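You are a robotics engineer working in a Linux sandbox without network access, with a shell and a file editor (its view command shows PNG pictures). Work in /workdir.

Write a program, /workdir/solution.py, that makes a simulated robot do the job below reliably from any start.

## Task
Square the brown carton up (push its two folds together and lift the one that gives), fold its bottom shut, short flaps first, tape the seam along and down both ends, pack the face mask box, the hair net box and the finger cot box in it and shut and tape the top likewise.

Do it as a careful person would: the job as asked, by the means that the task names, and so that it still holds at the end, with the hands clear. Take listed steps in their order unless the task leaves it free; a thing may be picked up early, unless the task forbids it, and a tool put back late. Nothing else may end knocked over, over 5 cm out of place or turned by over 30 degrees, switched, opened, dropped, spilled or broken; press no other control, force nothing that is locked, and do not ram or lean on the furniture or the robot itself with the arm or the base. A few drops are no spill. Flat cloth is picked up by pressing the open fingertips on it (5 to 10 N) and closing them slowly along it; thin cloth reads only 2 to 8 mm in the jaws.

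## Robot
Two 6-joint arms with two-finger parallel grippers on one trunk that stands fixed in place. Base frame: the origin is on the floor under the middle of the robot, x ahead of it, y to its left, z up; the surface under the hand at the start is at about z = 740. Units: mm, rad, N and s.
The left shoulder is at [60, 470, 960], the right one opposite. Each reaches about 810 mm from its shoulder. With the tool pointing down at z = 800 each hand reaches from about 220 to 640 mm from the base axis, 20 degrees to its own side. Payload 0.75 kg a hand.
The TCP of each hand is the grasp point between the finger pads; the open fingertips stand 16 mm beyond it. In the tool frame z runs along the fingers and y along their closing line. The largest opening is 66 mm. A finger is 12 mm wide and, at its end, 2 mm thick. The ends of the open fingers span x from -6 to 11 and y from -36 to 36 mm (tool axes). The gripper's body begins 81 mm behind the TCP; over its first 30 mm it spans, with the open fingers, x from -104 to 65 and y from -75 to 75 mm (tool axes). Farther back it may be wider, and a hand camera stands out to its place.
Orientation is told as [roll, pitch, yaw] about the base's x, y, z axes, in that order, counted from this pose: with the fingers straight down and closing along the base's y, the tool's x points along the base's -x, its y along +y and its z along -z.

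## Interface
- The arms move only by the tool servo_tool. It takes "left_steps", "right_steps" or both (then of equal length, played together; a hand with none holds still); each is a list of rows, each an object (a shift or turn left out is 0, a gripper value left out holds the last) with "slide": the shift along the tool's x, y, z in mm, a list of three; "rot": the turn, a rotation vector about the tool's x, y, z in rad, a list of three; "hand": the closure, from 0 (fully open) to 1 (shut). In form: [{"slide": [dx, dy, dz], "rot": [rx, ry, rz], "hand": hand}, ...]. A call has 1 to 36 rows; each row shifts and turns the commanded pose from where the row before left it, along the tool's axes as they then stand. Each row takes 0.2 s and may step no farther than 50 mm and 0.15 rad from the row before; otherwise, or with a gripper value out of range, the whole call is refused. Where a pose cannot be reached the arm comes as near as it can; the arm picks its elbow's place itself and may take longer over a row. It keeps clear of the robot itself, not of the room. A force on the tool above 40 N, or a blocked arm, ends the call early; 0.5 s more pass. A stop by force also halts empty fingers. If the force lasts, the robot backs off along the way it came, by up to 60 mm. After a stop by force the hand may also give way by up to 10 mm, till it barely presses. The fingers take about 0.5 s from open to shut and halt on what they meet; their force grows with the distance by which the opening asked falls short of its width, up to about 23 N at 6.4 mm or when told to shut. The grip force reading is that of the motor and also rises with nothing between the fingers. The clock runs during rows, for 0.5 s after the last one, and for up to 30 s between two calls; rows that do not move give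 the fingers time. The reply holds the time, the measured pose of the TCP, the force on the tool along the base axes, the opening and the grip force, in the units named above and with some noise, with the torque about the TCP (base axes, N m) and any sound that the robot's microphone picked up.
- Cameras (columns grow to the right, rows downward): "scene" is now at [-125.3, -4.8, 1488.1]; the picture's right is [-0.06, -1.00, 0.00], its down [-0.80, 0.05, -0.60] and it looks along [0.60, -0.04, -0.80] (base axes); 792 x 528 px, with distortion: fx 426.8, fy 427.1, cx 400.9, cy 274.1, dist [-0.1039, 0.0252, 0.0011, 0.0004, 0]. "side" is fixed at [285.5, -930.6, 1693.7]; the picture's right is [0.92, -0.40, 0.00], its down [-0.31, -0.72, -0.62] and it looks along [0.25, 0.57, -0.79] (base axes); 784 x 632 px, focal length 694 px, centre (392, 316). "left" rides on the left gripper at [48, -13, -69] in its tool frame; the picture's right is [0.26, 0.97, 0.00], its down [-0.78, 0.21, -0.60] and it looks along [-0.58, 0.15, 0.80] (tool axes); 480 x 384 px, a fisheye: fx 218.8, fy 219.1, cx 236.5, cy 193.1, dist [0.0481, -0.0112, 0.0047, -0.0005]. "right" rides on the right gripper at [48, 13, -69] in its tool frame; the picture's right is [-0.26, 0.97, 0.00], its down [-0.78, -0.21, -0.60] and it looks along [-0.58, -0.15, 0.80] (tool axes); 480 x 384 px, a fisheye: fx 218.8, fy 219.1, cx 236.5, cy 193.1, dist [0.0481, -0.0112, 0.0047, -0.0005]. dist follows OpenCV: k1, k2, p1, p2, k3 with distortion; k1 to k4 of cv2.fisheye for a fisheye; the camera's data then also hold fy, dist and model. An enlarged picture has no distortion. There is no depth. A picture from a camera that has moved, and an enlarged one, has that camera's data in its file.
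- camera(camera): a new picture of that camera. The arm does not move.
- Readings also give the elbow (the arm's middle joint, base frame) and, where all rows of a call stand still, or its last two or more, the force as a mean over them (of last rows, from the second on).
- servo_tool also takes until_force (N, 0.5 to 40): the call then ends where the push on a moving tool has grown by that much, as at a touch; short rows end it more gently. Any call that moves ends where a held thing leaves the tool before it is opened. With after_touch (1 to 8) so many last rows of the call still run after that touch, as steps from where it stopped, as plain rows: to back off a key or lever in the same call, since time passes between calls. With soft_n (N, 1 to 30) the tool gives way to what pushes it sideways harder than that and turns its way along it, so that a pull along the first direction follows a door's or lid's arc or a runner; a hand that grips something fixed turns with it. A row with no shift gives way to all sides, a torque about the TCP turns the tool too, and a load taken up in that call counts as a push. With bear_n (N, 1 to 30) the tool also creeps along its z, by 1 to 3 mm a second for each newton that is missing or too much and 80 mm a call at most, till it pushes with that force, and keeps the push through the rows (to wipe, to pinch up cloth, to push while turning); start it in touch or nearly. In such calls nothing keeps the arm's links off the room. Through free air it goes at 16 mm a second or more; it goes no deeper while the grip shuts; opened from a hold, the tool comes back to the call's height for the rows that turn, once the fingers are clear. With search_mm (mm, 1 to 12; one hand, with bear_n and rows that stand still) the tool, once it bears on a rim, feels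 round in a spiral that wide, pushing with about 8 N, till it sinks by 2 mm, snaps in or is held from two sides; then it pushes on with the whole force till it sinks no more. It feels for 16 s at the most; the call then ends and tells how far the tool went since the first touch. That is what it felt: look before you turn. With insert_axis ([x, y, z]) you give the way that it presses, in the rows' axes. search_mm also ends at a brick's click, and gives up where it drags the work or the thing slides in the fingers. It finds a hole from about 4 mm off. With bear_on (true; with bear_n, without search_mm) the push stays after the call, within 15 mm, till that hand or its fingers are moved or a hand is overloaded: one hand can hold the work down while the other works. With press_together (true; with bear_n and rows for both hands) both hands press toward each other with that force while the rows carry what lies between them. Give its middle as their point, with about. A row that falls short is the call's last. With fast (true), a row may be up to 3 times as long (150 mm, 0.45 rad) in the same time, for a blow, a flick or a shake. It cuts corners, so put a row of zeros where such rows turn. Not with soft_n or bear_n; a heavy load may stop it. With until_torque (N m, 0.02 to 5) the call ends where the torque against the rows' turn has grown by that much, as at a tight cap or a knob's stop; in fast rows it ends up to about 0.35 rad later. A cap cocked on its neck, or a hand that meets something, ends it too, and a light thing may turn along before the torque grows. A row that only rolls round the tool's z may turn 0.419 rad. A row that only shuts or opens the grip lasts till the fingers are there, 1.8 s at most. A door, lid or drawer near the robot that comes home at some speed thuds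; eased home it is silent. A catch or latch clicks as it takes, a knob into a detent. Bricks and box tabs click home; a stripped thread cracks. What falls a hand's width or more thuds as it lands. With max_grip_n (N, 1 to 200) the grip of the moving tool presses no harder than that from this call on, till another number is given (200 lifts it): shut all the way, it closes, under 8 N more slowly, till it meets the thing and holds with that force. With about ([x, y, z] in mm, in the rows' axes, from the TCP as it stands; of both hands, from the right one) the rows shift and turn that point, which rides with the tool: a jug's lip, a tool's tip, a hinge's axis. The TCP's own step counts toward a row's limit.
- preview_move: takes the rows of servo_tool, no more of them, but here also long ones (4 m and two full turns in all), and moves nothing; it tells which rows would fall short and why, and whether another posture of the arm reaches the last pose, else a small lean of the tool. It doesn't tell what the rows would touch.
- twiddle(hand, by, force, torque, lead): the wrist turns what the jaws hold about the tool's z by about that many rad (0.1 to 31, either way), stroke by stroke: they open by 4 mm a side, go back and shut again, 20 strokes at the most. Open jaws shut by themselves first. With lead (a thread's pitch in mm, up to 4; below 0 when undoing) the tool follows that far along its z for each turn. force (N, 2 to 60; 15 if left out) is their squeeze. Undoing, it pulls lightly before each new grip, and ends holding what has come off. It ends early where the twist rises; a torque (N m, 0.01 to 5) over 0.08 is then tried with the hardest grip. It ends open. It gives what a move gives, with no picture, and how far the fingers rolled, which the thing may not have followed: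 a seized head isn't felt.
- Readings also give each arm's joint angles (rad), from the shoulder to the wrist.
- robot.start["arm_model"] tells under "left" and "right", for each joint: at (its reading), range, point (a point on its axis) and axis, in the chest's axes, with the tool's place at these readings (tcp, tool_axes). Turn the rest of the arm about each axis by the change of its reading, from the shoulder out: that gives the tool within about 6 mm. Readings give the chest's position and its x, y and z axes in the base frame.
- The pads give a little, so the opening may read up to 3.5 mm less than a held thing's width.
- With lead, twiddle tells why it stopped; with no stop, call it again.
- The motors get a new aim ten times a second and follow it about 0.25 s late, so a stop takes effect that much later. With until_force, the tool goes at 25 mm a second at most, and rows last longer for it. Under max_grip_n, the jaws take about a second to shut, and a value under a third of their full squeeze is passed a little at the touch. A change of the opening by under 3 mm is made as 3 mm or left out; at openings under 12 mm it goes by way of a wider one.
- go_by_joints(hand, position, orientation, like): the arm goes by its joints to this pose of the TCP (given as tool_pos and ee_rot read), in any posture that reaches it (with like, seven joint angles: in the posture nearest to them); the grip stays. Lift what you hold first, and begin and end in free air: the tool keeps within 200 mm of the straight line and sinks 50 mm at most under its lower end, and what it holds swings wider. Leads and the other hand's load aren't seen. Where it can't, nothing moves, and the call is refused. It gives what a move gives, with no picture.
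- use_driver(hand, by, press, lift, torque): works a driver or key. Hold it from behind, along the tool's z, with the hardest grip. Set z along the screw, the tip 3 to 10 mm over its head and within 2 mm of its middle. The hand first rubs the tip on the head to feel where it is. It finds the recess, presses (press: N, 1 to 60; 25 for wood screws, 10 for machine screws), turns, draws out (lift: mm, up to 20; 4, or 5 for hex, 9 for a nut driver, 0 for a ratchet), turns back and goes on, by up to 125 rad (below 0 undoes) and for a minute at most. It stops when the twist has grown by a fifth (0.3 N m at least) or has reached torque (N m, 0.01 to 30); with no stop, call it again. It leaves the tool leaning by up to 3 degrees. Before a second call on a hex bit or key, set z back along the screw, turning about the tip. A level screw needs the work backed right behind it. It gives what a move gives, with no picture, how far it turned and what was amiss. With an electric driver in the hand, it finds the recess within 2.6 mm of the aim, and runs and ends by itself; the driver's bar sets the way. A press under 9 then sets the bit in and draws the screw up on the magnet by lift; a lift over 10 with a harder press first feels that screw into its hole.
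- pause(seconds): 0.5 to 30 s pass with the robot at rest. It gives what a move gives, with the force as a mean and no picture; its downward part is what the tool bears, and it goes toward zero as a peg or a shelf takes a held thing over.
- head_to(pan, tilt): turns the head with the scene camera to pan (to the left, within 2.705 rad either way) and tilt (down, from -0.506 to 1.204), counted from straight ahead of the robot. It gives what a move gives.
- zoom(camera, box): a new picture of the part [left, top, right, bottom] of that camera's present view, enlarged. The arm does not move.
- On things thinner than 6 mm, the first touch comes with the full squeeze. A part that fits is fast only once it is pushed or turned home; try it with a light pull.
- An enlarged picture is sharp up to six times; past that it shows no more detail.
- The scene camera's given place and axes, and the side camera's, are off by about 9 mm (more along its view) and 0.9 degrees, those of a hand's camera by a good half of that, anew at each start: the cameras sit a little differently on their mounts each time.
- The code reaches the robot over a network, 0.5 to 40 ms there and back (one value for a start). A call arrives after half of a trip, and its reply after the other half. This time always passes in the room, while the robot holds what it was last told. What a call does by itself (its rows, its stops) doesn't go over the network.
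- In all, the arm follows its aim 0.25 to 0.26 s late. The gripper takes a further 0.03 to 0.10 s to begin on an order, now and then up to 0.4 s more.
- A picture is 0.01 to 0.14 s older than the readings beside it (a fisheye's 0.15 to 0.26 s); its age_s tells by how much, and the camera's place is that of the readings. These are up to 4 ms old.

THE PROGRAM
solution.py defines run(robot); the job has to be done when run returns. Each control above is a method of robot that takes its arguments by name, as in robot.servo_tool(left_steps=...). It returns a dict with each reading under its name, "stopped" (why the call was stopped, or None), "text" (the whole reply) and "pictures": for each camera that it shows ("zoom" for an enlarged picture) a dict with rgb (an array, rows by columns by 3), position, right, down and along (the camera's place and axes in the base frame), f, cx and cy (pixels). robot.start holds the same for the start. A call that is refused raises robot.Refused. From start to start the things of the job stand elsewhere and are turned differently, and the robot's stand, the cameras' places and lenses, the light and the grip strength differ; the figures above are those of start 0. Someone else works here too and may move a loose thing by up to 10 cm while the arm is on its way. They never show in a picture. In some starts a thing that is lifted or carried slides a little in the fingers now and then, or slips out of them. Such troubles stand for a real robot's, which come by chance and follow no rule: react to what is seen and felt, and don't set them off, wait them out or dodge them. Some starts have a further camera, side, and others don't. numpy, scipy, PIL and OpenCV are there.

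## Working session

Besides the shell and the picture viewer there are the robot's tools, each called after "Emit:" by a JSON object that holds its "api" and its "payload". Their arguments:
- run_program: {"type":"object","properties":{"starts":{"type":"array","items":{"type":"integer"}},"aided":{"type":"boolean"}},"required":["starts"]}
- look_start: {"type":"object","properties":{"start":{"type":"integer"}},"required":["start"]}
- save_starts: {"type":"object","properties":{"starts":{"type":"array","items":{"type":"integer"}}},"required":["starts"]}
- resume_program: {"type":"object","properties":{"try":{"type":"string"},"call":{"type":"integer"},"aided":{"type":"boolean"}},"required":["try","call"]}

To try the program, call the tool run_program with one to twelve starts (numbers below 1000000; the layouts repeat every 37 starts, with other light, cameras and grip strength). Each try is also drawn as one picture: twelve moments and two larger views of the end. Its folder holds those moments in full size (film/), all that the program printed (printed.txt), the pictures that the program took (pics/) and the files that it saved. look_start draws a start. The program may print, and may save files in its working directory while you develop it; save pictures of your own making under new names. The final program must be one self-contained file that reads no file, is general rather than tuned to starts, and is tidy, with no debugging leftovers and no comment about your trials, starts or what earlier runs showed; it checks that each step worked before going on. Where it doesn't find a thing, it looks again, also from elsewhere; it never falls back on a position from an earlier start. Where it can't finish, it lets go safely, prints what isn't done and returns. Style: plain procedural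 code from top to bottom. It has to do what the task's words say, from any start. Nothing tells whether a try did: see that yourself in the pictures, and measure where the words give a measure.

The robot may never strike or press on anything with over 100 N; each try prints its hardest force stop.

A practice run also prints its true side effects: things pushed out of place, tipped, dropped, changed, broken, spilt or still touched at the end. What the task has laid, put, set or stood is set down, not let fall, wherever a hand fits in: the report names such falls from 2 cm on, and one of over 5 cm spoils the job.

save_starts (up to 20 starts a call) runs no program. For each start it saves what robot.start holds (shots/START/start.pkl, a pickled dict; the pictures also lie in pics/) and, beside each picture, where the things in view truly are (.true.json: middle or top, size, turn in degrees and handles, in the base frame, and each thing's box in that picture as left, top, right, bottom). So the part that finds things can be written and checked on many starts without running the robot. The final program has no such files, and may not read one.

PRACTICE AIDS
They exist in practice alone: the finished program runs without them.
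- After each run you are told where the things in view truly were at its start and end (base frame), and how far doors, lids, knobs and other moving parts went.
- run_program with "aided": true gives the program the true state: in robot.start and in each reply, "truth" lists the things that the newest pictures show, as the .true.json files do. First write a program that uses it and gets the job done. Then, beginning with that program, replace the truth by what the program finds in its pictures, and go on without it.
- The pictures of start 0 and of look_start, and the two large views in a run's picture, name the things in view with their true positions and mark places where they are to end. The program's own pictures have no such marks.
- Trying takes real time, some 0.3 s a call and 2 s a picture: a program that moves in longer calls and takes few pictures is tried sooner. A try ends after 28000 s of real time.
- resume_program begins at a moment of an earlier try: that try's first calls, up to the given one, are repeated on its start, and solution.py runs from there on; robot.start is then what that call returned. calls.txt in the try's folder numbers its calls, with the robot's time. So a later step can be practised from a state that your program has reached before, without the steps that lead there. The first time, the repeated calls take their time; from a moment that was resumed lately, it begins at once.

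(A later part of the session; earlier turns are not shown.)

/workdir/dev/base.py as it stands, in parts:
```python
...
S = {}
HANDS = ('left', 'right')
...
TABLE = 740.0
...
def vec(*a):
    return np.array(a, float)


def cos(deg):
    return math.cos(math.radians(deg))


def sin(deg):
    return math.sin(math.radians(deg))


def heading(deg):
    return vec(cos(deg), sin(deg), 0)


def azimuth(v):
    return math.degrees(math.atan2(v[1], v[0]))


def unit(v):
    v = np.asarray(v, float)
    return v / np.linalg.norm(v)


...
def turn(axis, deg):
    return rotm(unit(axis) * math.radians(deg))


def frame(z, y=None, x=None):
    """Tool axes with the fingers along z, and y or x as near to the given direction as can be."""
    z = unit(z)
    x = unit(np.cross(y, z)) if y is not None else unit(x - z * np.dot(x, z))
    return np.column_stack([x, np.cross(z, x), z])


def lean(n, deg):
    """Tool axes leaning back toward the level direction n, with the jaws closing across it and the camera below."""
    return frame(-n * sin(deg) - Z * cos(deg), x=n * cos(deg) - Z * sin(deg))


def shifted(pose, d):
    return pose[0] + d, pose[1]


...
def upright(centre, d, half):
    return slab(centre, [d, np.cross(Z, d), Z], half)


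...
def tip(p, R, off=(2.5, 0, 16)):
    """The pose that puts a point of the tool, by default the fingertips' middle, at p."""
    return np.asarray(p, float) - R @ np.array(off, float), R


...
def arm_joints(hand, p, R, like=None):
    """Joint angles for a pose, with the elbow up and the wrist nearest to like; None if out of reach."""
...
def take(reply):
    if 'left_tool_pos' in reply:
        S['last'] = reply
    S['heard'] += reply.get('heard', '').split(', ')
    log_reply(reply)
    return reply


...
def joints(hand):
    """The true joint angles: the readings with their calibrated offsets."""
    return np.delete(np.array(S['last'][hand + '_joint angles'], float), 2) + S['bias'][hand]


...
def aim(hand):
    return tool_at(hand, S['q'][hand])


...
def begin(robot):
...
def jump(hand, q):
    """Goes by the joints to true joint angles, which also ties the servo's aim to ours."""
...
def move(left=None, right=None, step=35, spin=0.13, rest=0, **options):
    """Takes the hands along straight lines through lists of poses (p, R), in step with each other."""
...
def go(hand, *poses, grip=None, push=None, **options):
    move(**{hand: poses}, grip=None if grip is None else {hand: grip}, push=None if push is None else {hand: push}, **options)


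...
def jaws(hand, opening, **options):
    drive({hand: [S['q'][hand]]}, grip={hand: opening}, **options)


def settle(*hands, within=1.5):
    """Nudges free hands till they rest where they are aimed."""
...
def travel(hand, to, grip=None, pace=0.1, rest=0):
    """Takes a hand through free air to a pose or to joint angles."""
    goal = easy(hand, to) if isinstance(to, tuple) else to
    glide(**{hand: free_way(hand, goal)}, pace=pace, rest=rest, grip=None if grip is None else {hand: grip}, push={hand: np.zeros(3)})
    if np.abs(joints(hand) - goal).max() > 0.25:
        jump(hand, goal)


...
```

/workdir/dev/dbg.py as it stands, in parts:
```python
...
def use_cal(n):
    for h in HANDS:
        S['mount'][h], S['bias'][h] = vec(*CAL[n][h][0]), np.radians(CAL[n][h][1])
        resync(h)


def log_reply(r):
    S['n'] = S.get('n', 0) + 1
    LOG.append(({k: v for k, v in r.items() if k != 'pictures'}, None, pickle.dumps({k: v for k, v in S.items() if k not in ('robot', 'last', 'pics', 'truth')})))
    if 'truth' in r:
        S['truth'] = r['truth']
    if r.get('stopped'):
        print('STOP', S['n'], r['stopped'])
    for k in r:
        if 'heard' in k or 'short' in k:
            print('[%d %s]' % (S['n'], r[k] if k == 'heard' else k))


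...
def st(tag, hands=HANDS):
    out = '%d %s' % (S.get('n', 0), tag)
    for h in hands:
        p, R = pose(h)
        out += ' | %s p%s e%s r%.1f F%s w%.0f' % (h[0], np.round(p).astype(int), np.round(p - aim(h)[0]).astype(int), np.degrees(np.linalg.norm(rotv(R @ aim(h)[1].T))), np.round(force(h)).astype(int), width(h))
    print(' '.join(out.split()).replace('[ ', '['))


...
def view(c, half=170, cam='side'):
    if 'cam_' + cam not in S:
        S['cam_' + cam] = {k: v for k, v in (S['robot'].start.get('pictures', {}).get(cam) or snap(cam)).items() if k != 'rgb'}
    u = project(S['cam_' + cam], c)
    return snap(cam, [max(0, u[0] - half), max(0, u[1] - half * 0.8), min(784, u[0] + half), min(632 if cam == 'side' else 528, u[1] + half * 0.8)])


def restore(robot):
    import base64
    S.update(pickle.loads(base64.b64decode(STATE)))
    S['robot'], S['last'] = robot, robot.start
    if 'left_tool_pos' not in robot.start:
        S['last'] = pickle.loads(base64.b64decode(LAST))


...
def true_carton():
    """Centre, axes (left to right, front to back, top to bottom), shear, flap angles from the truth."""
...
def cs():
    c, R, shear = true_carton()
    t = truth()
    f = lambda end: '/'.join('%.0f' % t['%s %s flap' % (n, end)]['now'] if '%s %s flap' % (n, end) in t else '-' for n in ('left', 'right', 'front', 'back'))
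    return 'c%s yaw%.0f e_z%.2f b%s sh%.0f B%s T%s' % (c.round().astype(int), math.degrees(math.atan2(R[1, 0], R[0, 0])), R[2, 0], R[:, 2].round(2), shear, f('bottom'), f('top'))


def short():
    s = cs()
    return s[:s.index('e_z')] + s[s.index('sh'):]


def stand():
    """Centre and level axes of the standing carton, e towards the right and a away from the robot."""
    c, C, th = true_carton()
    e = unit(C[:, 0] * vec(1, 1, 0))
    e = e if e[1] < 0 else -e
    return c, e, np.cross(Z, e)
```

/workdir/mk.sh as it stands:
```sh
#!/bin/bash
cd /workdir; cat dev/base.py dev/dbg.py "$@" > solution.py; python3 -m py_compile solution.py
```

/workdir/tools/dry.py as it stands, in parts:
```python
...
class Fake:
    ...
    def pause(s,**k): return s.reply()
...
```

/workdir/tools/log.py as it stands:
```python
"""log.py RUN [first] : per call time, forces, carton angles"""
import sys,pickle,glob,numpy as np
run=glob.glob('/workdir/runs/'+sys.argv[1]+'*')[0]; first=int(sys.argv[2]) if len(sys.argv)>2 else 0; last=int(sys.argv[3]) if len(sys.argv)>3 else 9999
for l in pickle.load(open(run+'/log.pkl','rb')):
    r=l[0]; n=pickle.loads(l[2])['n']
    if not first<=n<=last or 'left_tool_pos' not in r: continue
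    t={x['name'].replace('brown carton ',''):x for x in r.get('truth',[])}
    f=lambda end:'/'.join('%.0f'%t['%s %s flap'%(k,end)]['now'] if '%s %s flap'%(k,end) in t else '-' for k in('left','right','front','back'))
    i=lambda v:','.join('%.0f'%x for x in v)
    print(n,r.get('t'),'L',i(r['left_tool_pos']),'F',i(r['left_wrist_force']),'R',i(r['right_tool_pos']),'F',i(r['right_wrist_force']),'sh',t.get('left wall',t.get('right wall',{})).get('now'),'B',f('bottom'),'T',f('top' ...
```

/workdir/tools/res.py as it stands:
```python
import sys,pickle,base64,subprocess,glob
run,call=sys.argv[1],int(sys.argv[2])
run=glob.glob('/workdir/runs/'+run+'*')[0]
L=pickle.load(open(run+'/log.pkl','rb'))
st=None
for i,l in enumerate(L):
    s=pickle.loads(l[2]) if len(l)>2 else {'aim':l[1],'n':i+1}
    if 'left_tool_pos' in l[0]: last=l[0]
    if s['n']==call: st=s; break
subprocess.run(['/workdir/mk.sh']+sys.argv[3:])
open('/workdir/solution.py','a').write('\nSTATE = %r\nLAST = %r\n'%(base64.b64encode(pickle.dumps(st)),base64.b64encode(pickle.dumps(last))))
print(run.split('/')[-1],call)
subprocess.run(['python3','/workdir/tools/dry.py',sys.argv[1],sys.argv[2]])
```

```bash
cd /workdir && cat > dev/aid.py <<'E'

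def known(name):
    return S['known'][name]


def find_flat():
    c, C, th = true_carton()
    e = unit(C[:, 0] * vec(1, 1, 0))
    c = c * vec(1, 1, 0) + Z * TABLE
    S['things']['carton'] = upright(c, e, (207, 137, 14))
    return c, e


def find_tube(c, e, *state):
    c, C, th = true_carton()
    e2 = unit(C[:, 0] * vec(1, 1, 0))
    back = C @ vec(cos(th), sin(th), 0) * 170
    side = np.cross(Z, e) + Z
    return c, e2, (back @ e2) * np.sign(back @ side)


def find_gun():
    t = known('red tape gun')
    d = vec(*t['centre']) - t['handles'][0]
    u = heading(azimuth(d) - 10.3)
    hub = vec(*t['handles'][0][:2], 769) + u * 127.5 + np.cross(Z, u) * 27
    S['things']['gun'] = upright(hub - u * 35 - np.cross(Z, u) * 7, u, (155, 63, 26))
    return hub, u


def find_box(name):
    t = known(name + ' box')
    S['things'][name] = upright(t['centre'], heading(t['yaw']), vec(*t['size']) / 2)
    return vec(*t['centre']), heading(t['yaw'])


def find_all():
    find_flat(); find_gun()
    for name in ('face mask', 'hair net', 'finger cot'):
        find_box(name)
    t = known('order tray')
    S['things']['tray'] = upright(t['centre'], heading(t['yaw']), vec(*t['size']) / 2)
E
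python3 - <<'E'
d=open('/workdir/dev/dbg.py').read()
d=d.replace("""        S['truth'] = r['truth']
""","""        S['truth'] = r['truth']
        S.setdefault('known', {}).update({t['name']: t for t in r['truth']})
""")
d+='''

def note(tag, hands=()):
    try:
        s = short()
    except Exception:
        s = ''
    st(tag + ' ' + s, hands)


def start_aided(robot, n):
    begin(robot); use_cal(n)
    S['known'] = {t['name']: t for t in robot.start['truth']}
    if 'red tape gun' not in S['known']:
        S['known']['red tape gun'] = {'centre': [373, -550, 765], 'handles': [[279, -567, 769]]}
    for h in HANDS:
        jump(h, joints(h))
    find_all()
'''
open('/workdir/dev/dbg.py','w').write(d)
E
cat > dev/s1.py <<'E'

# ---------------------------------------------------------------- squaring up and standing

NOTHING = np.zeros(3)


def touch_table(hand, pose):
    """Lowers shut fingertips on the table; returns how much higher than reckoned they stand."""
    go(hand, shifted(pose, Z * 8))
    go(hand, shifted(pose, -Z * 2), step=4, rest=2, push=-Z * 4)
    p, R = globals()['pose'](hand)
    return min((p + R @ vec(x, y, 16))[2] for x in (-3.5, 8.5) for y in (-2, 2)) - TABLE


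def drag(c, e, c2, e2):
    """Slides the flat carton by the open fingertips of the right hand."""
    yaw = (azimuth(e2) - azimuth(e) + 180) % 360 - 180
    n = unit((vec(60, -470, 0) - (c + c2) / 2) * vec(1, 1, 0))

    def on(t, z):
        return tip(c + (c2 - c) * t + Z * z, lean(turn(Z, yaw * (t - 0.5)) @ n, 0))

    travel('right', on(0, 70), grip=66)
    go('right', on(0, 22))
    go('right', on(0, 12), step=5, rest=1, push=-Z * 8)
    go('right', on(1, 12), step=12, spin=0.06, rest=2)
    go('right', on(1, 16), rest=1, push=NOTHING)
    go('right', on(1, 70))


def square_up(c, e):
    """Pushes the folds together, lifts the right one till the tube stands square, and keeps hold of it there."""
    a, fold = np.cross(Z, e), c - e * 205

    def slant(d, deg):
        return frame(d * sin(deg) - Z * cos(deg), x=-a)

    def stop(s, z, deg=24):
        return tip(fold + e * (s - 2) + Z * z, slant(e, deg))

    def hook(s, z):
        R = slant(-e, 10)
        return tip(fold + e * s + Z * (z + lift), R, (2.5, 33 * np.sign(R[:, 1] @ e), 16))

    def strut(deg, newtons):
        return {'left': e * (newtons * cos(deg) + 1) - Z * 2, 'right': -newtons * (e * cos(deg) + Z * sin(deg))}

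    travel('right', tip(fold + e * 428 + Z * 60, slant(-e, 10)), grip=0)
    lift = touch_table('right', tip(fold + e * 428, slant(-e, 10)))
    note('touch %.1f' % lift)
    go('right', tip(fold + e * 428 + Z * 35, slant(-e, 10)), push=NOTHING)
    travel('left', stop(-12, 70), grip=0)
    move([stop(-12, 25)], [hook(420, 35)], grip={'right': 66})
    move([stop(-10, 5)], [hook(418, 15)], step=8)
    move([stop(-8, 1)], [hook(416, 11)], step=3, rest=1, push={'left': -Z * 2})
    settle('right', within=1.0)
    move([stop(0, 1)], [hook(410, 11)], step=3, rest=1)
    move([stop(0, 1)], [hook(410, 11)], rest=2, push=strut(0, 15)); note('pressed', HANDS)
    move([stop(0, 1)], [hook(410, 26)], step=4, rest=2); note('lifted', HANDS)
    last = vec(7, 0, 24)
    for deg, shift, tilt, newtons in ((20, 0, 24, 10), (35, 0, 24, 6), (60, 30, 30, 2), (75, 65, 40, 2), (93, 65, 44, 2)):
        way = np.linspace(last, (deg, shift, tilt), 4)[1:]
        move([stop(s - 2 * (d > 35), 1.5, t) for d, s, t in way], [hook(s + 240 + 170 * cos(d), 4.5 + 170 * sin(d)) for d, s, t in way],
             step=10, push=strut(deg, newtons))
        last = way[-1]; note('arc %d' % deg)
    go('right', aim('right'), rest=1, push=strut(93, 13)['right'])
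    go('left', stop(49, 3, 38), stop(37, 8, 32), stop(37, 50, 40), stop(37, 100, 55), step=20, push=NOTHING)
    return fold + e * (185 + 85 * cos(93)) + Z * 88.5


def lock_square(c, e):
    """Creases the left bottom flap of the lying tube inward, which keeps the tube from falling flat again."""
    a = np.cross(Z, e)
    S['things']['carton'] = upright(c, e, (128, 137, 90))

    def on(deg, off):
        out, swing = -e * cos(deg) - a * sin(deg), np.interp(deg, (0, 45, 90), (0, 10, 35))
        return tip(c - e * 121.75 - a * 47 + (e * sin(deg) - a * cos(deg)) * 68 + out * off + Z * 15, lean(-e * cos(swing) - a * sin(swing), 75))

    travel('left', on(0, 40))
    go('left', on(0, 15))
    go('left', *[on(d, 4) for d in np.linspace(0, 78, 7)], step=15, rest=2); note('locked', HANDS)
    go('left', *[on(d, 10) for d in (60, 40, 20, 0)], on(0, 40), step=25)
    go('right', shifted(aim('right'), Z * 30), step=8, push=NOTHING)
    go('right', shifted(aim('right'), Z * 40 + e * 60)); note('free')


def turn_over(p, e, roll, pitches, p2, e2, height):
    """Squeezes the end walls at the level line through p, rolls the carton about it in the air and sets it down with that line through p2."""
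    def hold(p, e, roll, pitch, gap=0):
        R = turn(np.cross(Z, e), -pitch) @ turn(e, roll) @ lean(e, 90)
        return [tip(p - e * (124 + gap), lean(-e, 55), (-3.5, 0, 16))], [tip(p + e * (124 + gap), R, (2.5 + 6 * np.sign(R[:, 0] @ -e) * (pitch > 0), 0, 16))]

    def squeeze(e, newtons):
        return {'left': e * newtons, 'right': -e * newtons}

    left, right = hold(p, e, roll, pitches[0], 35)
    travel('left', left[0], grip=0)
    travel('right', right[0], grip=60)
    move(*hold(p, e, roll, pitches[0], 12))
    settle(*HANDS)
    move(*hold(p, e, roll, pitches[0]), step=5, rest=1); note('near', HANDS)
    move(*hold(p, e, roll, pitches[0]), rest=2, push=squeeze(e, 8)); note('pinch', HANDS)
    up, up2 = vec(*p[:2], height), vec(*p2[:2], height)
    move(*hold(up, e, roll, pitches[0]), step=15); note('up')
    move(*hold(up, e, roll, 0), spin=0.08)
    for t in np.linspace(0, 1, roll // 45 + 1)[1:]:
        now = unit(e + (e2 - e) * t)
        move(*hold(up + (up2 - up) * t, now, roll * (1 - t), 0), step=15, spin=0.1, push=squeeze(now, 8))
    note('rolled ' + cs(), HANDS)
    move(*hold(p2 + Z * 25, e2, 0, pitches[1]), step=15, spin=0.08)
    move(*hold(p2 - Z * 2, e2, 0, pitches[1]), step=6, rest=1); note('low', HANDS)
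    move(*hold(p2 - Z * 2, e2, 0, pitches[1], 3), rest=2, push=squeeze(e2, 0))
    move(*hold(p2 + Z * 10, e2, 0, pitches[1], 45), step=10); note('free ' + cs())
E
sed -i 's/def touch_table(hand, pose):/def touch_table(hand, at):/; s/go(hand, shifted(pose, Z \* 8))/go(hand, shifted(at, Z * 8))/; s/go(hand, shifted(pose, -Z \* 2)/go(hand, shifted(at, -Z * 2)/; s/globals()\[.pose.\](hand)/pose(hand)/' dev/s1.py
cat > dev/t1.py <<'E'

def test(robot):
    start_aided(robot, 11)
    c, e = find_flat()
    c2, e2 = vec(375, -225, TABLE), heading(-70)
    drag(c, e, c2, e2); note('dragged')
    c, e = (c2, e2) if 'DRY' in globals() else find_flat()
    S['things']['carton'] = upright(c, e, (207, 137, 14))
    c = square_up(c, e); note('up %s' % c.round())
    lock_square(c, e)
    if 'DRY' not in globals():
        c, e, skew = find_tube(c, e)
    else:
        skew = 15
    view(c, 170)
    w, e2 = vec(385, -210, 876), heading(-62)
    turn_over(c + Z * 40 + e * skew * 40 / 170, e, 90, (0, 0), w + np.cross(Z, e2) * 40, e2, 955)
    view(w, 170)
E
./mk.sh dev/aid.py dev/s1.py dev/t1.py && python3 tools/dry.py 11
```

```text
dry ok 51 calls 77 sDRY call 27 left jump [ 1.1   0.83  1.55  1.59  0.05 -0.18] [1.11 0.79 1.53 0.5  0.12 0.91]
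DRY call 27 left jump [1.1  0.65 1.64 0.53 0.12 0.87] [1.1  0.61 1.71 1.28 0.06 0.13]
DRY call 45 right limit [-0.05  0.69  1.57  1.22  1.95 -3.14]
DRY call 45 right jump [-0.05  0.67  1.6   1.22  1.94  3.03] [-0.05  0.69  1.57  1.22  1.95 -3.14]
DRY call 46 left limit [ 1.08  0.42  1.58 -3.07 -0.18  3.  ]
DRY call 48 left jump [ 1.08  0.51  1.64 -2.46 -0.05  2.38] [ 1.08  0.52  1.64 -1.8  -0.05  1.72]
```

```bash
cd /workdir && python3 - <<'E'
s=open('dev/s1.py').read()
i=s.index('def turn_over')
s=s[:i]+'''def squeezing(p, e, roll, pitch, gap=0):
    """The hands at the end walls: the left one a mere pivot, the right one with two fingertips that set the roll."""
    R = turn(np.cross(Z, e), -pitch) @ turn(e, roll) @ lean(e, 90)
    edge = 2.5 + 6 * np.clip(R[:, 0] @ -e * 5, -1, 1)
    return [tip(p - e * (123.5 + gap), lean(Y, 68), (-3.5, 0, 16))], [tip(p + e * (123.5 + gap), R, (edge, 0, 16))]


def turn_over(start, end, height):
    """Lifts the carton between the hands, rolls it and sets it down; start and end give the axis' middle and direction, roll and pitch."""
    def squeeze(e, newtons):
        return {'left': e * newtons, 'right': -e * newtons}

    (p, e, roll, pitch), (p2, e2, roll2, pitch2) = start, end
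    left, right = squeezing(*start, 35)
    travel('left', left[0], grip=0)
    travel('right', arm_joints('right', *right[0], vec(0, 0, 0, 1.2, 2, 0)), grip=60)
    move(*squeezing(*start, 12))
    settle(*HANDS)
    move(*squeezing(*start), step=5, rest=1); note('near', HANDS)
    move(*squeezing(*start), rest=2, push=squeeze(e, 8)); note('pinch', HANDS)
    up, up2 = vec(*p[:2], height), vec(*p2[:2], height)
    move(*squeezing(up, e, roll, pitch), step=15); note('up')
    move(*squeezing(up, e, roll, 0), spin=0.08)
    for t in np.linspace(0, 1, abs(roll2 - roll) // 45 + 1)[1:]:
        now = unit(e + (e2 - e) * t)
        move(*squeezing(up + (up2 - up) * t, now, roll + (roll2 - roll) * t, 0), step=15, spin=0.1, push=squeeze(now, 8))
    note('rolled ' + cs(), HANDS)
    move(*squeezing(p2 + Z * 25, *end[1:]), step=15, spin=0.08)
    move(*squeezing(p2 - Z * 2, *end[1:]), step=6, rest=1); note('low', HANDS)
    move(*squeezing(p2 - Z * 2, *end[1:], 3), rest=2, push=squeeze(e2, 0))
    move(*squeezing(p2 + Z * 10, *end[1:], 45), step=10); note('free ' + cs())
'''
open('dev/s1.py','w').write(s)
s=open('dev/t1.py').read()
s=s.replace("vec(375, -225, TABLE), heading(-70)","vec(380, -215, TABLE), heading(-97)").replace("turn_over(c + Z * 40 + e * skew * 40 / 170, e, 90, (0, 0), w + np.cross(Z, e2) * 40, e2, 955)","turn_over((c, e, 0, 24), (w, e2, -90, 0), 925)")
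open('dev/t1.py','w').write(s)
E
./mk.sh dev/aid.py dev/s1.py dev/t1.py && python3 tools/dry.py 11
```

```text
dry ok 50 calls 73 s
```

Emit:
{"api": "run_program", "payload": {"starts": [11], "aided": true}}

```text
start 11: the program ran to its end; ended at 75 s after 49 calls; force stops 0; side effects: none; picture: runs/058_start11/film.png
truly, at the start (base frame, mm): brown carton middle [353.0, -135.0, 742.0], turned -90.0 degrees; face mask box middle [528.0, 151.0, 765.0], turned -90.0 degrees; brown carton inside top [308.0, -135.0, 828.0], turned -90.0 degrees; hair net box middle [440.0, 151.0, 763.0], turned -90.0 degrees; finger cot box middle [354.0, 151.0, 761.0], turned -90.0 degrees; order tray middle [440.0, 151.0, 745.0], turned -90.0 degrees; brown carton back wall middle [353.0, -305.0, 752.0], turned to 178.0 degrees (shut 90.0, open 0.0); brown carton left wall middle [353.0, -100.0, 749.0], turned to 2.0 degrees (shut 90.0, open 0.0); brown carton back top flap middle [447.0, -305.0, 752.0], turned to 0.0 degrees (shut 90.0, open 0.0); brown carton back bottom flap middle [259.0, -305.0, 752.0], turned to 0.0 degrees (shut 90.0, open 0.0); brown carton right wall middle [353.0, -340.0, 745.0], turned to 2.0 degrees (shut 90.0, open 0.0); brown carton front top flap middle [447.0, -135.0, 742.0], turned to 0.0 degrees (shut 90.0, open 0.0); brown carton front bottom flap middle [259.0, -135.0, 742.0], turned to 0.0 degrees (shut 90.0, open 0.0); brown carton left top flap middle [443.0, -100.0, 749.0], turned to 0.0 degrees (shut 90.0, open 0.0); brown carton left bottom flap middle [263.0, -100.0, 749.0], turned to 0.0 degrees (shut 90.0, open 0.0); brown carton right top flap middle [443.0, -340.0, 745.0], turned to -0.0 degrees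 (shut 90.0, open 0.0)
truly, at the end (base frame, mm): brown carton middle [402.0, -169.0, 745.0], turned -73.0 degrees; face mask box middle [528.0, 151.0, 765.0], turned -90.0 degrees; brown carton inside top [364.0, -180.0, 834.0], turned -73.0 degrees; hair net box middle [440.0, 151.0, 763.0], turned -90.0 degrees; finger cot box middle [354.0, 151.0, 761.0], turned -90.0 degrees; brown carton left bottom flap middle [304.0, -116.0, 828.0], turned to 33.0 degrees (shut 90.0, open 0.0); brown carton left wall middle [378.0, -71.0, 829.0], turned to 75.7 degrees (shut 90.0, open 0.0); brown carton right wall middle [447.0, -304.0, 828.0], turned to 75.7 degrees (shut 90.0, open 0.0); brown carton right top flap middle [533.0, -279.0, 823.0], turned to 0.0 degrees (shut 90.0, open 0.0); brown carton right bottom flap middle [361.0, -330.0, 833.0], turned to -0.0 degrees (shut 90.0, open 0.0); brown carton left top flap middle [464.0, -45.0, 824.0], turned to 0.0 degrees (shut 90.0, open 0.0); brown carton back wall middle [423.0, -206.0, 913.0], turned to 104.3 degrees (shut 90.0, open 0.0); brown carton back bottom flap middle [333.0, -233.0, 918.0], turned to 0.0 degrees (shut 90.0, open 0.0); brown carton back top flap middle [513.0, -180.0, 908.0], turned to 0.0 degrees (shut 90.0, open 0.0); brown carton front bottom flap middle [312.0, -195.0, 745.0], turned to -6.9 degrees (shut 90.0, open 0.0); red tape gun middle [373.0, -550.0, 769.0], turned 0.0 degrees
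truly, parts that move: brown carton back wall turns from 90 (shut) to 0 (open) degrees: 178 at the start, 90.8 to 178 on the way, 104.3 at the end; brown carton left wall turns from 90 (shut) to 0 (open) degrees: 2 at the start, 2 to 89.2 on the way, 75.7 at the end; brown carton back top flap turns from 90 (shut) to 0 (open) degrees: 0 at the start, 0 to 0 on the way, 0 at the end; brown carton back bottom flap turns from 90 (shut) to 0 (open) degrees: 0 at the start, 0 to 0 on the way, 0 at the end; brown carton right wall turns from 90 (shut) to 0 (open) degrees: 2 at the start, 2 to 89.2 on the way, 75.7 at the end; brown carton front top flap turns from 90 (shut) to 0 (open) degrees: 0 at the start, 0 to 3.4 on the way, 3.3 at the end; brown carton front bottom flap turns from 90 (shut) to 0 (open) degrees: 0 at the start, -8.4 to 0 on the way, -6.9 at the end; brown carton left top flap turns from 90 (shut) to 0 (open) degrees: 0 at the start, 0 to 0 on the way, 0 at the end
8 dragged c[375 -212 747] yaw-95 sh2 B0/-0/0/0 T0/-0/0/0
11 touch 0.6 c[375 -212 747] yaw-95 sh2 B0/-0/-/0 T-/-0/0/0
19 pressed c[375 -211 747] yaw-95 sh2 B0/-0/-/0 T0/-0/0/0 | l p[396 -1 757] e[0 -2 2] r0.7 F[-2 17 2] w0 | r p[362 -385 773] e[0 1 0] r0.1 F[-5 -14 2] w66
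20 lifted c[374 -212 753] yaw-95 sh6 B0/-0/-/0 T0/-0/0/0 | l p[395 -2 757] e[-1 -3 2] r0.7 F[-2 16 1] w0 | r p[361 -385 785] e[-2 1 -3] r0.6 F[-2 -12 -3] w66
21 arc 20 c[372 -209 771] yaw-95 sh15 B0/-0/-/0 T0/-0/0/0
22 arc 35 c[374 -199 791] yaw-95 sh33 B0/-0/-/0 T0/-0/0/0
23 arc 60 c[377 -198 816] yaw-95 sh53 B0/-0/0/0 T0/-0/0/0
24 arc 75 c[379 -211 825] yaw-96 sh69 B0/-0/0/0 T0/-0/0/0
25 arc 93 c[381 -186 830] yaw-96 sh89 B0/-0/0/0 T0/-0/0/0
27 up [377. -187. 828.] c[381 -186 829] yaw-96 sh89 B0/-0/0/0 T0/-0/0/0
30 locked c[381 -186 829] yaw-96 sh88 B71/-0/0/0 T0/-0/0/0 | l p[307 -113 850] e[-4 -1 0] r0.5 F[-3 8 3] w0 | r p[373 -278 935] e[1 -5 -2] r0.9 F[-1 -3 14] w66
33 free c[380 -184 830] yaw-97 sh81 B34/-0/-4/0 T0/-0/-/0
39 near c[380 -184 830] yaw-97 sh81 B34/-0/-4/0 T0/-0/0/0 | l p[397 -44 835] e[1 1 2] r0.3 F[-4 5 2] w0 | r p[363 -323 833] e[0 0 -1] r0.2 F[2 -1 -1] w60
40 pinch c[381 -186 835] yaw-97 sh78 B34/-0/-6/0 T0/-0/1/0 | l p[394 -49 837] e[-2 -3 4] r0.4 F[-2 9 3] w0 | r p[362 -322 832] e[-1 1 -2] r0.2 F[1 -5 -2] w60
41 up c[384 -179 849] yaw-97 sh76 B34/-0/-7/0 T0/-0/2/0
44 rolled c[412 -183 844] yaw-74 e_z0.10 b[-0.96 -0.27 0.06] sh74 B34/-0/-8/0 T0/-0/2/0 c[412 -183 844] yaw-74 sh74 B34/-0/-8/0 T0/-0/2/0 | l p[334 -85 930] e[7 0 2] r0.4 F[2 -1 0] w0 | r p[447 -323 924] e[-5 9 -1] r1.2 F[-6 -1 2] w60
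46 low c[411 -185 828] yaw-73 sh75 B33/-0/-8/0 T0/-0/3/0 | l p[337 -94 923] e[10 -9 47] r5.1 F[-2 5 19] w0 | r p[450 -326 885] e[-3 6 11] r1.8 F[-5 -4 13] w62
48 free c[412 -187 829] yaw-73 e_z-0.00 b[-0.96 -0.28 0.05] sh76 B33/-0/-7/0 T0/0/-/0 c[412 -187 829] yaw-73 sh76 B33/-0/-7/0 T0/0/-/0
```

View /workdir/runs/058_start11/film.png

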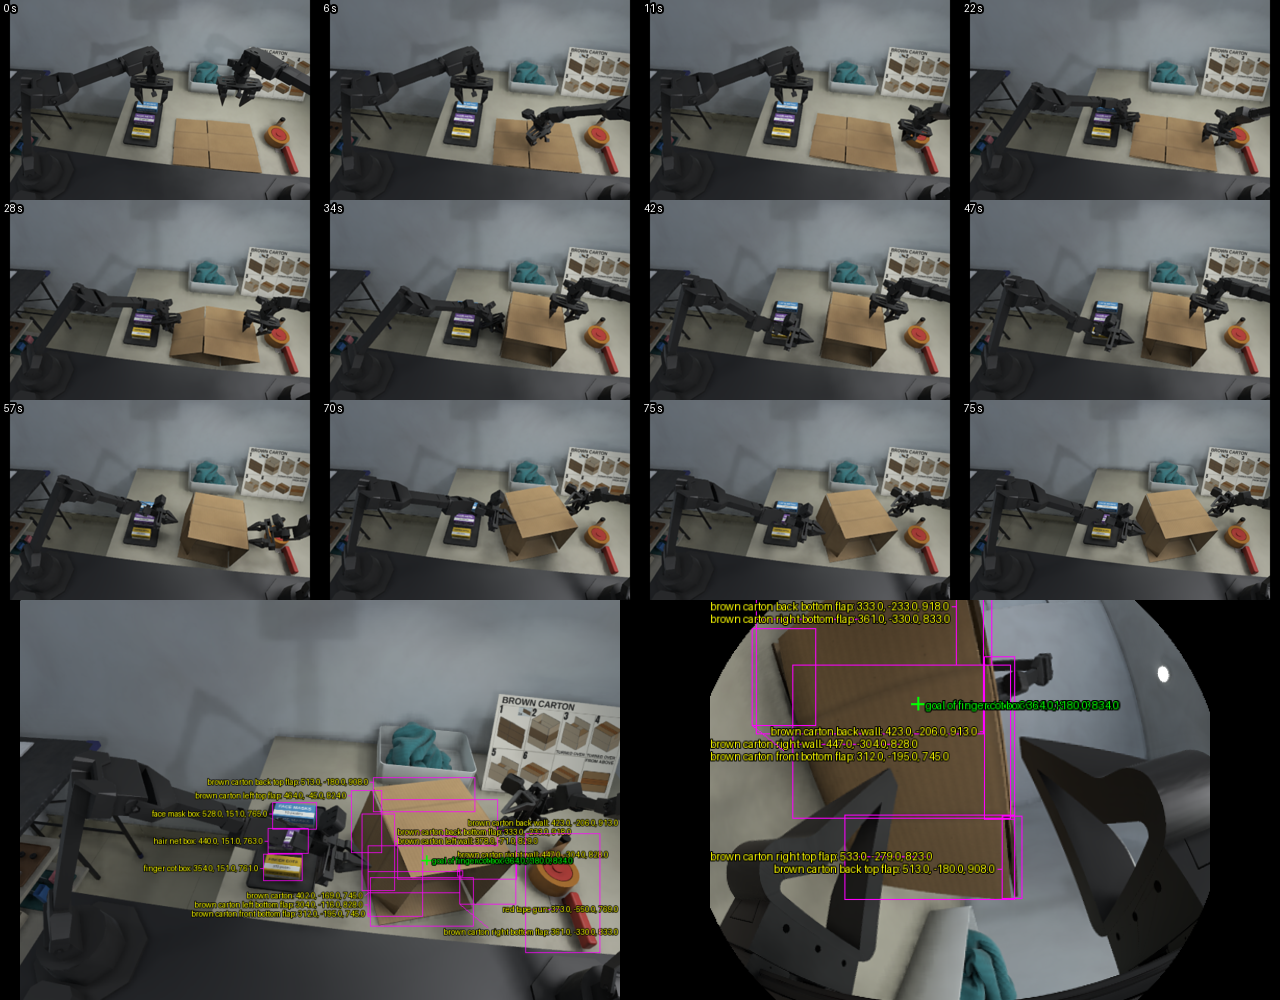

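```bash
cd /workdir && python3 tools/log.py 058 28 49 | cut -c1-160
```

```text
28 41.6 L 264,-0,854 F -2,3,3 R 374,-278,934 F -1,-2,12 sh 88.8 B 0/-0/0/0 T 0/-0/0/0
29 42.4 L 259,-26,854 F -2,4,2 R 374,-278,934 F -1,-1,14 sh 88.8 B 0/-0/0/0 T 0/-0/0/0
30 45.3 L 297,-115,853 F -3,8,3 R 374,-278,934 F -1,-3,14 sh 88.4 B 71/-0/0/0 T 0/-0/0/0
31 47.4 L 262,-3,849 F 2,-4,-4 R 374,-278,934 F -2,-2,14 sh 88.5 B 34/-0/0/0 T 0/-0/0/0
32 48.8 L 262,-2,849 F 2,-4,-4 R 374,-275,962 F -0,-1,-3 sh 81.0 B 34/-0/-4/0 T 0/-0/-/0
33 49.9 L 262,-2,849 F 2,-3,-5 R 369,-332,1004 F 2,2,-1 sh 81.0 B 34/-0/-4/0 T 0/-0/-/0
35 51.5 L 382,-14,836 F -3,3,3 R 368,-332,1005 F 2,2,-1 sh 81.0 B 34/-0/-4/0 T 0/-0/-/0
36 57.1 L 383,-15,834 F -3,3,2 R 357,-358,833 F 2,-1,1 sh 81.0 B 34/-0/-/- T 0/-0/0/0
37 57.8 L 379,-36,836 F -4,4,2 R 360,-334,832 F 2,1,-0 sh 81.0 B 34/-0/-4/0 T 0/-0/0/0
38 58.7 L 381,-37,832 F -3,4,2 R 360,-334,832 F 2,-0,-0 sh 81.0 B 34/-0/-4/0 T 0/-0/0/0
39 60.1 L 380,-47,835 F -4,5,2 R 361,-322,831 F 2,-1,-1 sh 81.0 B 34/-0/-4/0 T 0/-0/0/0
40 61.2 L 377,-51,836 F -2,9,3 R 360,-321,831 F 1,-5,-2 sh 77.8 B 34/-0/-6/0 T 0/-0/1/0
41 63.2 L 370,-53,923 F 0,4,-2 R 359,-319,924 F -2,-3,-4 sh 76.0 B 34/-0/-7/0 T 0/-0/2/0
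42 64.9 L 371,-54,926 F 0,4,-2 R 358,-317,925 F -4,-2,2 sh 74.9 B 34/-0/-8/0 T 0/-0/3/0
43 67.3 L 344,-64,926 F 6,-2,-1 R 404,-329,924 F -4,-3,2 sh 75.0 B 34/-0/-8/0 T 0/-0/3/0
44 69.6 L 316,-87,927 F 2,-1,-0 R 446,-323,922 F -6,-1,2 sh 74.1 B 34/-0/-8/0 T 0/-0/2/0
45 70.5 L 317,-90,925 F -2,3,10 R 447,-324,899 F -4,-4,2 sh 76.5 B 34/-0/-7/0 T 0/-0/3/0
46 72.3 L 320,-96,923 F -2,5,19 R 449,-326,882 F -5,-4,13 sh 75.0 B 33/-0/-8/0 T 0/-0/3/0
47 73.4 L 319,-95,924 F 6,-10,14 R 449,-325,883 F -10,4,14 sh 75.5 B 33/-0/-7/0 T 0/-0/3/0
48 75.0 L 289,-49,884 F 4,-5,-4 R 472,-370,885 F -7,2,2 sh 75.7 B 33/-0/-7/0 T 0/0/-/0
```

```bash
cd /workdir && cat > dev/t2.py <<'E'

def test(robot):
    restore(robot)
    first = True
    for name, F, lpitch, lopen, rpitch, dz in (('a', 14, 22, 0, 24, 0), ('b', 9, 22, 50, 24, 0), ('c', 9, 0, 0, 0, 38), ('d', 9, 0, 50, 0, 38)):
        c, e, skew = find_tube(vec(380, -180, 830), heading(-97))
        p = c + Z * dz + e * skew * dz / 170
        def hold(z, gap):
            l, r = squeezing(p + Z * z, e, 0, rpitch, gap)
            return [tip(p + Z * z - e * (123.5 + gap), lean(-e, 90 - lpitch), (-3.5 if lpitch else 2.5, 0, 16))], r
        l, r = hold(0, 30)
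        if first:
            travel('left', l[0]); travel('right', arm_joints('right', *r[0], vec(0, 0, 0, 1.2, 2, 0)))
        first = False
        move(*hold(0, 20), grip={'left': lopen, 'right': 60})
        move(*hold(0, 0), step=8, rest=1)
        tilt = lambda: cs()[:32] + short()[short().index('sh'):][:5]
        move(*hold(0, 0), rest=2, push={'left': e * F, 'right': -e * F}); st(name + ' pinch ' + tilt())
        move(*hold(30, 0), step=10, rest=1); st(name + ' up ' + tilt())
        take(robot.pause(seconds=3)); print('wait', tilt())
        move(*hold(8, 0), step=10, rest=1)
        move(*hold(8, 5), rest=2, push={'left': e * 0, 'right': e * 0})
        move(*hold(8, 25)); print('free', tilt())
E
python3 tools/res.py 058 33 dev/aid.py dev/s1.py dev/t2.py
```

```text
dry ok 34 calls 38 s
058_start11 33
```

Emit:
{"api": "resume_program", "payload": {"try": "runs/058_start11", "call": 33, "aided": true}}

```text
start 11: the program ran to its end; ended at 104 s after 34 calls; force stops 0; side effects: carton right is still touched; picture: runs/059_start11/film.png
truly, at the start (base frame, mm): brown carton middle [353.0, -135.0, 742.0], turned -90.0 degrees; face mask box middle [528.0, 151.0, 765.0], turned -90.0 degrees; brown carton inside top [308.0, -135.0, 828.0], turned -90.0 degrees; hair net box middle [440.0, 151.0, 763.0], turned -90.0 degrees; finger cot box middle [354.0, 151.0, 761.0], turned -90.0 degrees; order tray middle [440.0, 151.0, 745.0], turned -90.0 degrees; brown carton back wall middle [353.0, -305.0, 752.0], turned to 178.0 degrees (shut 90.0, open 0.0); brown carton left wall middle [353.0, -100.0, 749.0], turned to 2.0 degrees (shut 90.0, open 0.0); brown carton back top flap middle [447.0, -305.0, 752.0], turned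 to 0.0 degrees (shut 90.0, open 0.0); brown carton back bottom flap middle [259.0, -305.0, 752.0], turned to 0.0 degrees (shut 90.0, open 0.0); brown carton right wall middle [353.0, -340.0, 745.0], turned to 2.0 degrees (shut 90.0, open 0.0); brown carton front top flap middle [447.0, -135.0, 742.0], turned to 0.0 degrees (shut 90.0, open 0.0); brown carton front bottom flap middle [259.0, -135.0, 742.0], turned to 0.0 degrees (shut 90.0, open 0.0); brown carton left top flap middle [443.0, -100.0, 749.0], turned to 0.0 degrees (shut 90.0, open 0.0); brown carton left bottom flap middle [263.0, -100.0, 749.0], turned to 0.0 degrees (shut 90.0, open 0.0); brown carton right top flap middle [443.0, -340.0, 745.0], turned to -0.0 degrees (shut 90.0, open 0.0)
truly, at the end (base frame, mm): brown carton middle [418.0, -56.0, 743.0], turned -90.0 degrees; face mask box middle [528.0, 151.0, 765.0], turned -90.0 degrees; brown carton inside top [375.0, -56.0, 831.0], turned -90.0 degrees; hair net box middle [440.0, 151.0, 763.0], turned -90.0 degrees; finger cot box middle [354.0, 151.0, 761.0], turned -90.0 degrees; brown carton left wall middle [419.0, 1.0, 802.0], turned to 40.6 degrees (shut 90.0, open 0.0); brown carton right wall middle [420.0, -242.0, 799.0], turned to 40.6 degrees (shut 90.0, open 0.0); brown carton left top flap middle [509.0, 1.0, 800.0], turned to -0.3 degrees (shut 90.0, open 0.0); brown carton left bottom flap middle [329.0, -3.0, 801.0], turned to 6.0 degrees (shut 90.0, open 0.0); brown carton right bottom flap middle [331.0, -242.0, 801.0], turned to 0.0 degrees (shut 90.0, open 0.0); brown carton right top flap middle [510.0, -241.0, 797.0], turned to -0.0 degrees (shut 90.0, open 0.0); brown carton back wall middle [421.0, -185.0, 858.0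], turned to 139.4 degrees (shut 90.0, open 0.0); brown carton front top flap middle [512.0, -55.0, 742.0], turned to 1.3 degrees (shut 90.0, open 0.0); brown carton front bottom flap middle [324.0, -57.0, 743.0], turned to -3.1 degrees (shut 90.0, open 0.0); brown carton back bottom flap middle [328.0, -186.0, 860.0], turned to 0.0 degrees (shut 90.0, open 0.0); brown carton back top flap middle [515.0, -184.0, 855.0], turned to 0.0 degrees (shut 90.0, open 0.0)
truly, parts that move: brown carton back wall turns from 90 (shut) to 0 (open) degrees: 178 at the start, 90.8 to 178 on the way, 139.4 at the end; brown carton left wall turns from 90 (shut) to 0 (open) degrees: 2 at the start, 2 to 89.2 on the way, 40.6 at the end; brown carton back top flap turns from 90 (shut) to 0 (open) degrees: 0 at the start, 0 to 0 on the way, 0 at the end; brown carton back bottom flap turns from 90 (shut) to 0 (open) degrees: 0 at the start, 0 to 0 on the way, 0 at the end; brown carton right wall turns from 90 (shut) to 0 (open) degrees: 2 at the start, 2 to 89.2 on the way, 40.6 at the end; brown carton front top flap turns from 90 (shut) to 0 (open) degrees: 0 at the start, 0 to 2.2 on the way, 1.3 at the end; brown carton front bottom flap turns from 90 (shut) to 0 (open) degrees: 0 at the start, -10 to 0 on the way, -3.1 at the end; brown carton left top flap turns from 90 (shut) to 0 (open) degrees: 0 at the start, -0.3 to 0 on the way, -0.3 at the end
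38 a pinch c[390 -202 858] yaw-94 e_z0.24sh54 | l p[370 -66 839] e[-28 -20 6] r3.5 F[-3 3 1] w0 | r p[357 -311 833] e[-6 11 0] r2.0 F[0 -2 -1] w60
39 a up c[395 -194 861] yaw-93 e_z0.26sh50 | l p[367 -68 863] e[-31 -22 0] r3.8 F[5 -3 -3] w0 | r p[357 -310 864] e[-6 12 0] r2.2 F[4 -3 -5] w60
wait c[ 393 -192  858] yaw-94 e_z0.26sh50 
free c[ 420 -162  807] yaw-95 e_z0.00sh44 
46 b pinch c[405 -180 824] yaw-95 e_z0.12sh41 | l p[418 -36 816] e[-15 -14 6] r1.9 F[-2 3 2] w50 | r p[403 -290 810] e[-5 10 -1] r1.3 F[-4 -2 1] w60
47 b up c[410 -164 830] yaw-92 e_z0.15sh41 | l p[416 -37 839] e[-16 -15 -1] r2.0 F[5 -3 -3] w50 | r p[403 -289 839] e[-5 11 -1] r1.4 F[3 -1 -5] w60
wait c[ 409 -164  830] yaw-92 e_z0.16sh41 
free c[ 413 -154  803] yaw-92 e_z-0.0sh43 
54 c pinch c[415 -145 812] yaw-91 e_z0.11sh32 | l p[401 -54 849] e[-16 -12 5] r1.9 F[-3 3 4] w0 | r p[402 -311 843] e[-4 10 -1] r1.3 F[0 -2 0] w60
55 c up c[419 -135 821] yaw-89 e_z0.14sh36 | l p[400 -55 873] e[-17 -13 -1] r2.1 F[4 -4 -4] w0 | r p[401 -310 871] e[-6 11 -3] r1.8 F[3 -2 -5] w60
wait c[ 419 -135  821] yaw-89 e_z0.14sh36 
free c[ 419 -127  800] yaw-91 e_z-0.0sh40 
62 d pinch c[419 -122 811] yaw-90 e_z0.11sh32 | l p[406 -28 848] e[-14 -12 7] r1.8 F[-3 4 4] w50 | r p[412 -284 840] e[-5 11 -1] r1.6 F[2 -1 0] w60
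63 d up c[419 -115 822] yaw-90 e_z0.15sh36 | l p[404 -29 870] e[-16 -13 -1] r1.9 F[4 -4 -5] w50 | r p[411 -284 867] e[-6 12 -4] r1.7 F[3 -1 -6] w60
wait c[ 419 -115  822] yaw-90 e_z0.15sh36 
free c[ 420 -120  800] yaw-90 e_z-0.0sh41
```

```bash
cd /workdir && cat dev/e14.py; head -3 runs/038_start11/calls.txt | cut -c1-200; ls runs/038_start11; python3 tools/log.py 038 | cut -c1-140 | head -20;  python3 tools/log.py 036 | cut -c1-140
```

```text
def pad(p, R, d):
    return tip(p, R, (2.5, -33 * np.sign(R[:, 1] @ d), 16))


cos, sin = lambda d: math.cos(math.radians(d)), lambda d: math.sin(math.radians(d))


def test(robot):
    restore(robot)
    p, R = aim('left')
    go('left', (p + vec(0, 150, 60), R))
    for over in (148, 158):
        c, C, th = true_carton()
        e = unit(C[:, 0] * vec(1, 1, 0)); a = np.cross(Z, e)
        L = c - e * (120 + 85 * cos(th)); L[2] = TABLE
        lean = lambda d, deg: frame(d * sin(deg) - Z * cos(deg), x=-a)
        at = lambda s, z: L + e * s + Z * z
        arc = lambda deg, s=0, z=0: pad(at(s + 240 + 170 * cos(deg), z + 4.5 + 170 * sin(deg)), lean(-e, 10), -e)
        if over > 148:
            if th < 75: break
            go('right', arc(th, 2, 20)); go('right', arc(th, 2, 5), step=6); settle('right')
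            go('right', arc(th, 1, 0), step=3, push=-Z * 8, rest=1); st('in ' + cs(), ['right'])
        go('right', *[arc(d) for d in np.linspace(th, 105, 3)[1:]], step=10, push=-Z * 6 - e)
        go('right', *[arc(d) for d in np.linspace(105, over, 8)[1:]], step=10, push=-Z * 3, rest=2); st('bent ' + cs(), ['right'])
        go('right', *[arc(d, 0, (over - d) * 0.5) for d in np.linspace(over, 100, 6)[1:]], arc(90, 10, 40), step=12, push=Z * 0, rest=2); print('free ' + cs())
        take(robot.pause(seconds=10)); print('wait ' + cs())
1 1.6 s go_by_joints
2 3.2 s go_by_joints
3 4.3 s servo_tool
calls.txt
film
film.png
log.pkl
pics
printed.txt
solution.py
51 63.2 L 357,29,1000 F 4,-4,-2 R 363,-260,934 F -1,-3,8 sh 91.0 B 0/-0/0/0 T 0/-0/0/0
52 67.5 L 230,44,974 F 2,-4,-3 R 363,-260,934 F -2,-2,8 sh 91.1 B 0/-0/0/0 T 0/-0/0/0
53 69.2 L 230,-14,840 F -2,2,3 R 363,-260,934 F -2,-3,9 sh 91.1 B 0/-0/0/0 T 0/-0/0/0
54 71.8 L 255,-94,840 F -3,7,4 R 363,-262,934 F -1,-2,10 sh 90.6 B 56/-0/0/0 T 0/-0/0/0
57 74.2 L 228,-17,836 F 3,-4,-4 R 363,-261,934 F -2,-1,10 sh 90.8 B 26/-0/0/0 T 0/-0/0/0
58 78.0 L 283,-109,840 F -3,7,4 R 364,-261,934 F -0,-3,9 sh 90.5 B 79/-0/0/0 T 0/-0/0/0
60 81.0 L 228,-16,836 F 2,-4,-3 R 364,-261,934 F -1,-2,9 sh 90.6 B 39/-0/0/0 T 0/-0/0/0
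61 84.7 L 311,-108,842 F -3,7,3 R 365,-261,934 F 1,-3,9 sh 91.5 B 81/-0/0/0 T 0/-0/0/0
63 88.3 L 229,-16,836 F 0,-3,-5 R 365,-261,934 F 0,-2,9 sh 91.5 B 42/-0/0/0 T 0/-0/0/0
64 98.8 L 228,-15,837 F 1,-2,-3 R 365,-261,934 F 0,-1,9 sh 91.5 B 42/-0/0/0 T 0/-0/0/0
65 100.8 L 229,-15,837 F 1,-2,-3 R 362,-259,962 F 0,-0,-4 sh 85.0 B 42/-0/-2/0 T 0/-0/0/0
51 63.3 L 358,120,960 F 4,-2,-3 R 363,-260,934 F -1,-2,9 sh 91.1 B 0/-0/0/0 T 0/-0/-/0
52 64.8 L 356,120,960 F 3,-3,-3 R 362,-219,929 F -4,-3,7 sh 105.4 B 0/-0/0/0 T 0/-0/-/0
53 67.7 L 356,120,960 F 4,-3,-2 R 362,-165,905 F -4,-2,2 sh 125.4 B 0/-0/0/0 T 0/-0/-/0
54 71.7 L 356,120,960 F 2,-2,-2 R 366,-272,975 F 5,3,-0 sh 59.5 B 0/-0/0/0 T 0/-0/-/0
55 82.2 L 356,121,960 F 3,-1,-2 R 365,-273,975 F 2,2,-0 sh 59.5 B 0/-0/0/0 T 0/-0/-/0
```

```bash
cd /workdir && python3 - <<'E'
s=open('dev/s1.py').read()
s=s.replace("""    go('left', stop(49, 3, 38), stop(37, 8, 32), stop(37, 50, 40), stop(37, 100, 55), step=20, push=NOTHING)
    return fold + e * (185 + 85 * cos(93)) + Z * 88.5
""","""    go('left', stop(49, 3, 38), stop(37, 8, 32), stop(37, 50, 40), stop(-40, 110, 55), step=20, push=NOTHING)
    for angles, newtons in (((105,), 6), ((112, 118), 3), ((105, 94), 4)):
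        go('right', *[hook(305 + 170 * cos(d), 4.5 + 170 * sin(d)) for d in angles], step=10, push=-Z * newtons - e); note('over')
    go('right', aim('right'), rest=1, push=-Z * 14)
    return fold + e * 185 + Z * 88.5
""")
s=s.replace("""    go('left', *[on(d, 4) for d in np.linspace(0, 78, 7)], step=15, rest=2); note('locked', HANDS)
    go('left', *[on(d, 10) for d in (60, 40, 20, 0)], on(0, 40), step=25)
""","""    go('left', *[on(d, 4) for d in (0, 15, 30, 45)], step=15, push=(e + a) * 2.5)
    go('left', *[on(d, 4) for d in (60, 75, 90)], step=12, rest=2, push=a * 4.5); note('locked', HANDS)
    go('left', *[on(d, 10) for d in (70, 50, 25, 0)], on(0, 40), step=25, push=NOTHING)
""")
i=s.index('def squeezing')
s=s[:i]+'''def turn_over(hands, p, e, p2, e2, height):
    """Squeezes the end walls, turns the carton in the air and sets it down. hands(e, t) gives both tools' axes along the way."""
    def hold(p, e, t, gap=0):
        poses = []
        for R, d in zip(hands(e, t), (e, -e)):
            poses.append([tip(p - d * (123.5 + gap), R, (2.5 + np.clip(R[:, 0] @ d * 30, -6, 6), 0, 16))])
        return poses

    def squeeze(e, newtons):
        return {'left': e * newtons, 'right': -e * newtons}

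    left, right = hold(p, e, 0, 35)
    travel('left', left[0])
    travel('right', arm_joints('right', *right[0], vec(0, 0, 0, 1.2, 2, 0)), grip=60)
    move(*hold(p, e, 0, 12))
    settle(*HANDS)
    move(*hold(p, e, 0), step=5, rest=1); note('near', HANDS)
    move(*hold(p, e, 0), rest=2, push=squeeze(e, 9)); note('pinch', HANDS)
    up, up2 = vec(*p[:2], height), vec(*p2[:2], height)
    move(*hold(up, e, 0), step=15); note('up')
    for part in np.linspace(0, 1, 13)[1:].reshape(3, 4):
        way = [hold(up + (up2 - up) * t, unit(e + (e2 - e) * t), t) for t in part]
        move([w[0][0] for w in way], [w[1][0] for w in way], step=15, spin=0.1, push=squeeze(unit(e + (e2 - e) * part[-1]), 9))
    note('rolled ' + cs()[:60], HANDS)
    move(*hold(p2 + Z * 25, e2, 1), step=15)
    move(*hold(p2 - Z * 2, e2, 1), step=6, rest=1); note('low', HANDS)
    move(*hold(p2 - Z * 2, e2, 1, 3), rest=2, push=squeeze(e2, 0))
    move(*hold(p2 + Z * 10, e2, 1, 45), step=10); note('free')


def stand_up(c, e, skew, c2, e2):
    """Stands the lying tube on its top flaps."""
    def hands(e, t):
        return turn(e, 90 - 90 * t) @ lean(-e, 90), turn(e, 55 - 90 * t) @ lean(e, 90)

    jaws('left', 60)
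    turn_over(hands, c + Z * 40 + e * skew * 40 / 170, e, c2 + np.cross(Z, e2) * 40, e2, 955)
'''
open('dev/s1.py','w').write(s)
s=open('dev/t1.py').read()
s=s.replace("turn_over((c, e, 0, 24), (w, e2, -90, 0), 925)","stand_up(c, e, skew, w, e2)").replace("    lock_square(c, e)","    lock_square(c if 'DRY' in globals() else find_tube(c, e)[0], e)")
open('dev/t1.py','w').write(s)
E
./mk.sh dev/aid.py dev/s1.py dev/t1.py && python3 tools/dry.py 11
```

```text
dry ok 56 calls 89 sDRY call 49 right limit [-0.17  0.39  2.19  1.4   1.67  3.06]
DRY call 49 right jump [-0.17  0.39  2.19  1.4   1.67  3.06] [-0.16  0.41  2.15  1.39  1.69 -3.13]
```

```bash
cd /workdir && sed -i 's/turn(e, 55 - 90 \* t)/turn(e, 25 - 90 * t)/' dev/s1.py && ./mk.sh dev/aid.py dev/s1.py dev/t1.py && python3 tools/dry.py 11
```

```text
dry ok 57 calls 102 sDRY call 49 right limit [-0.2   0.52  2.33  1.46  1.61  3.07]
DRY call 49 right jump [-0.2   0.47  2.34  1.46  1.61  3.11] [-0.2   0.41  2.34  1.46  1.62 -3.13]
```

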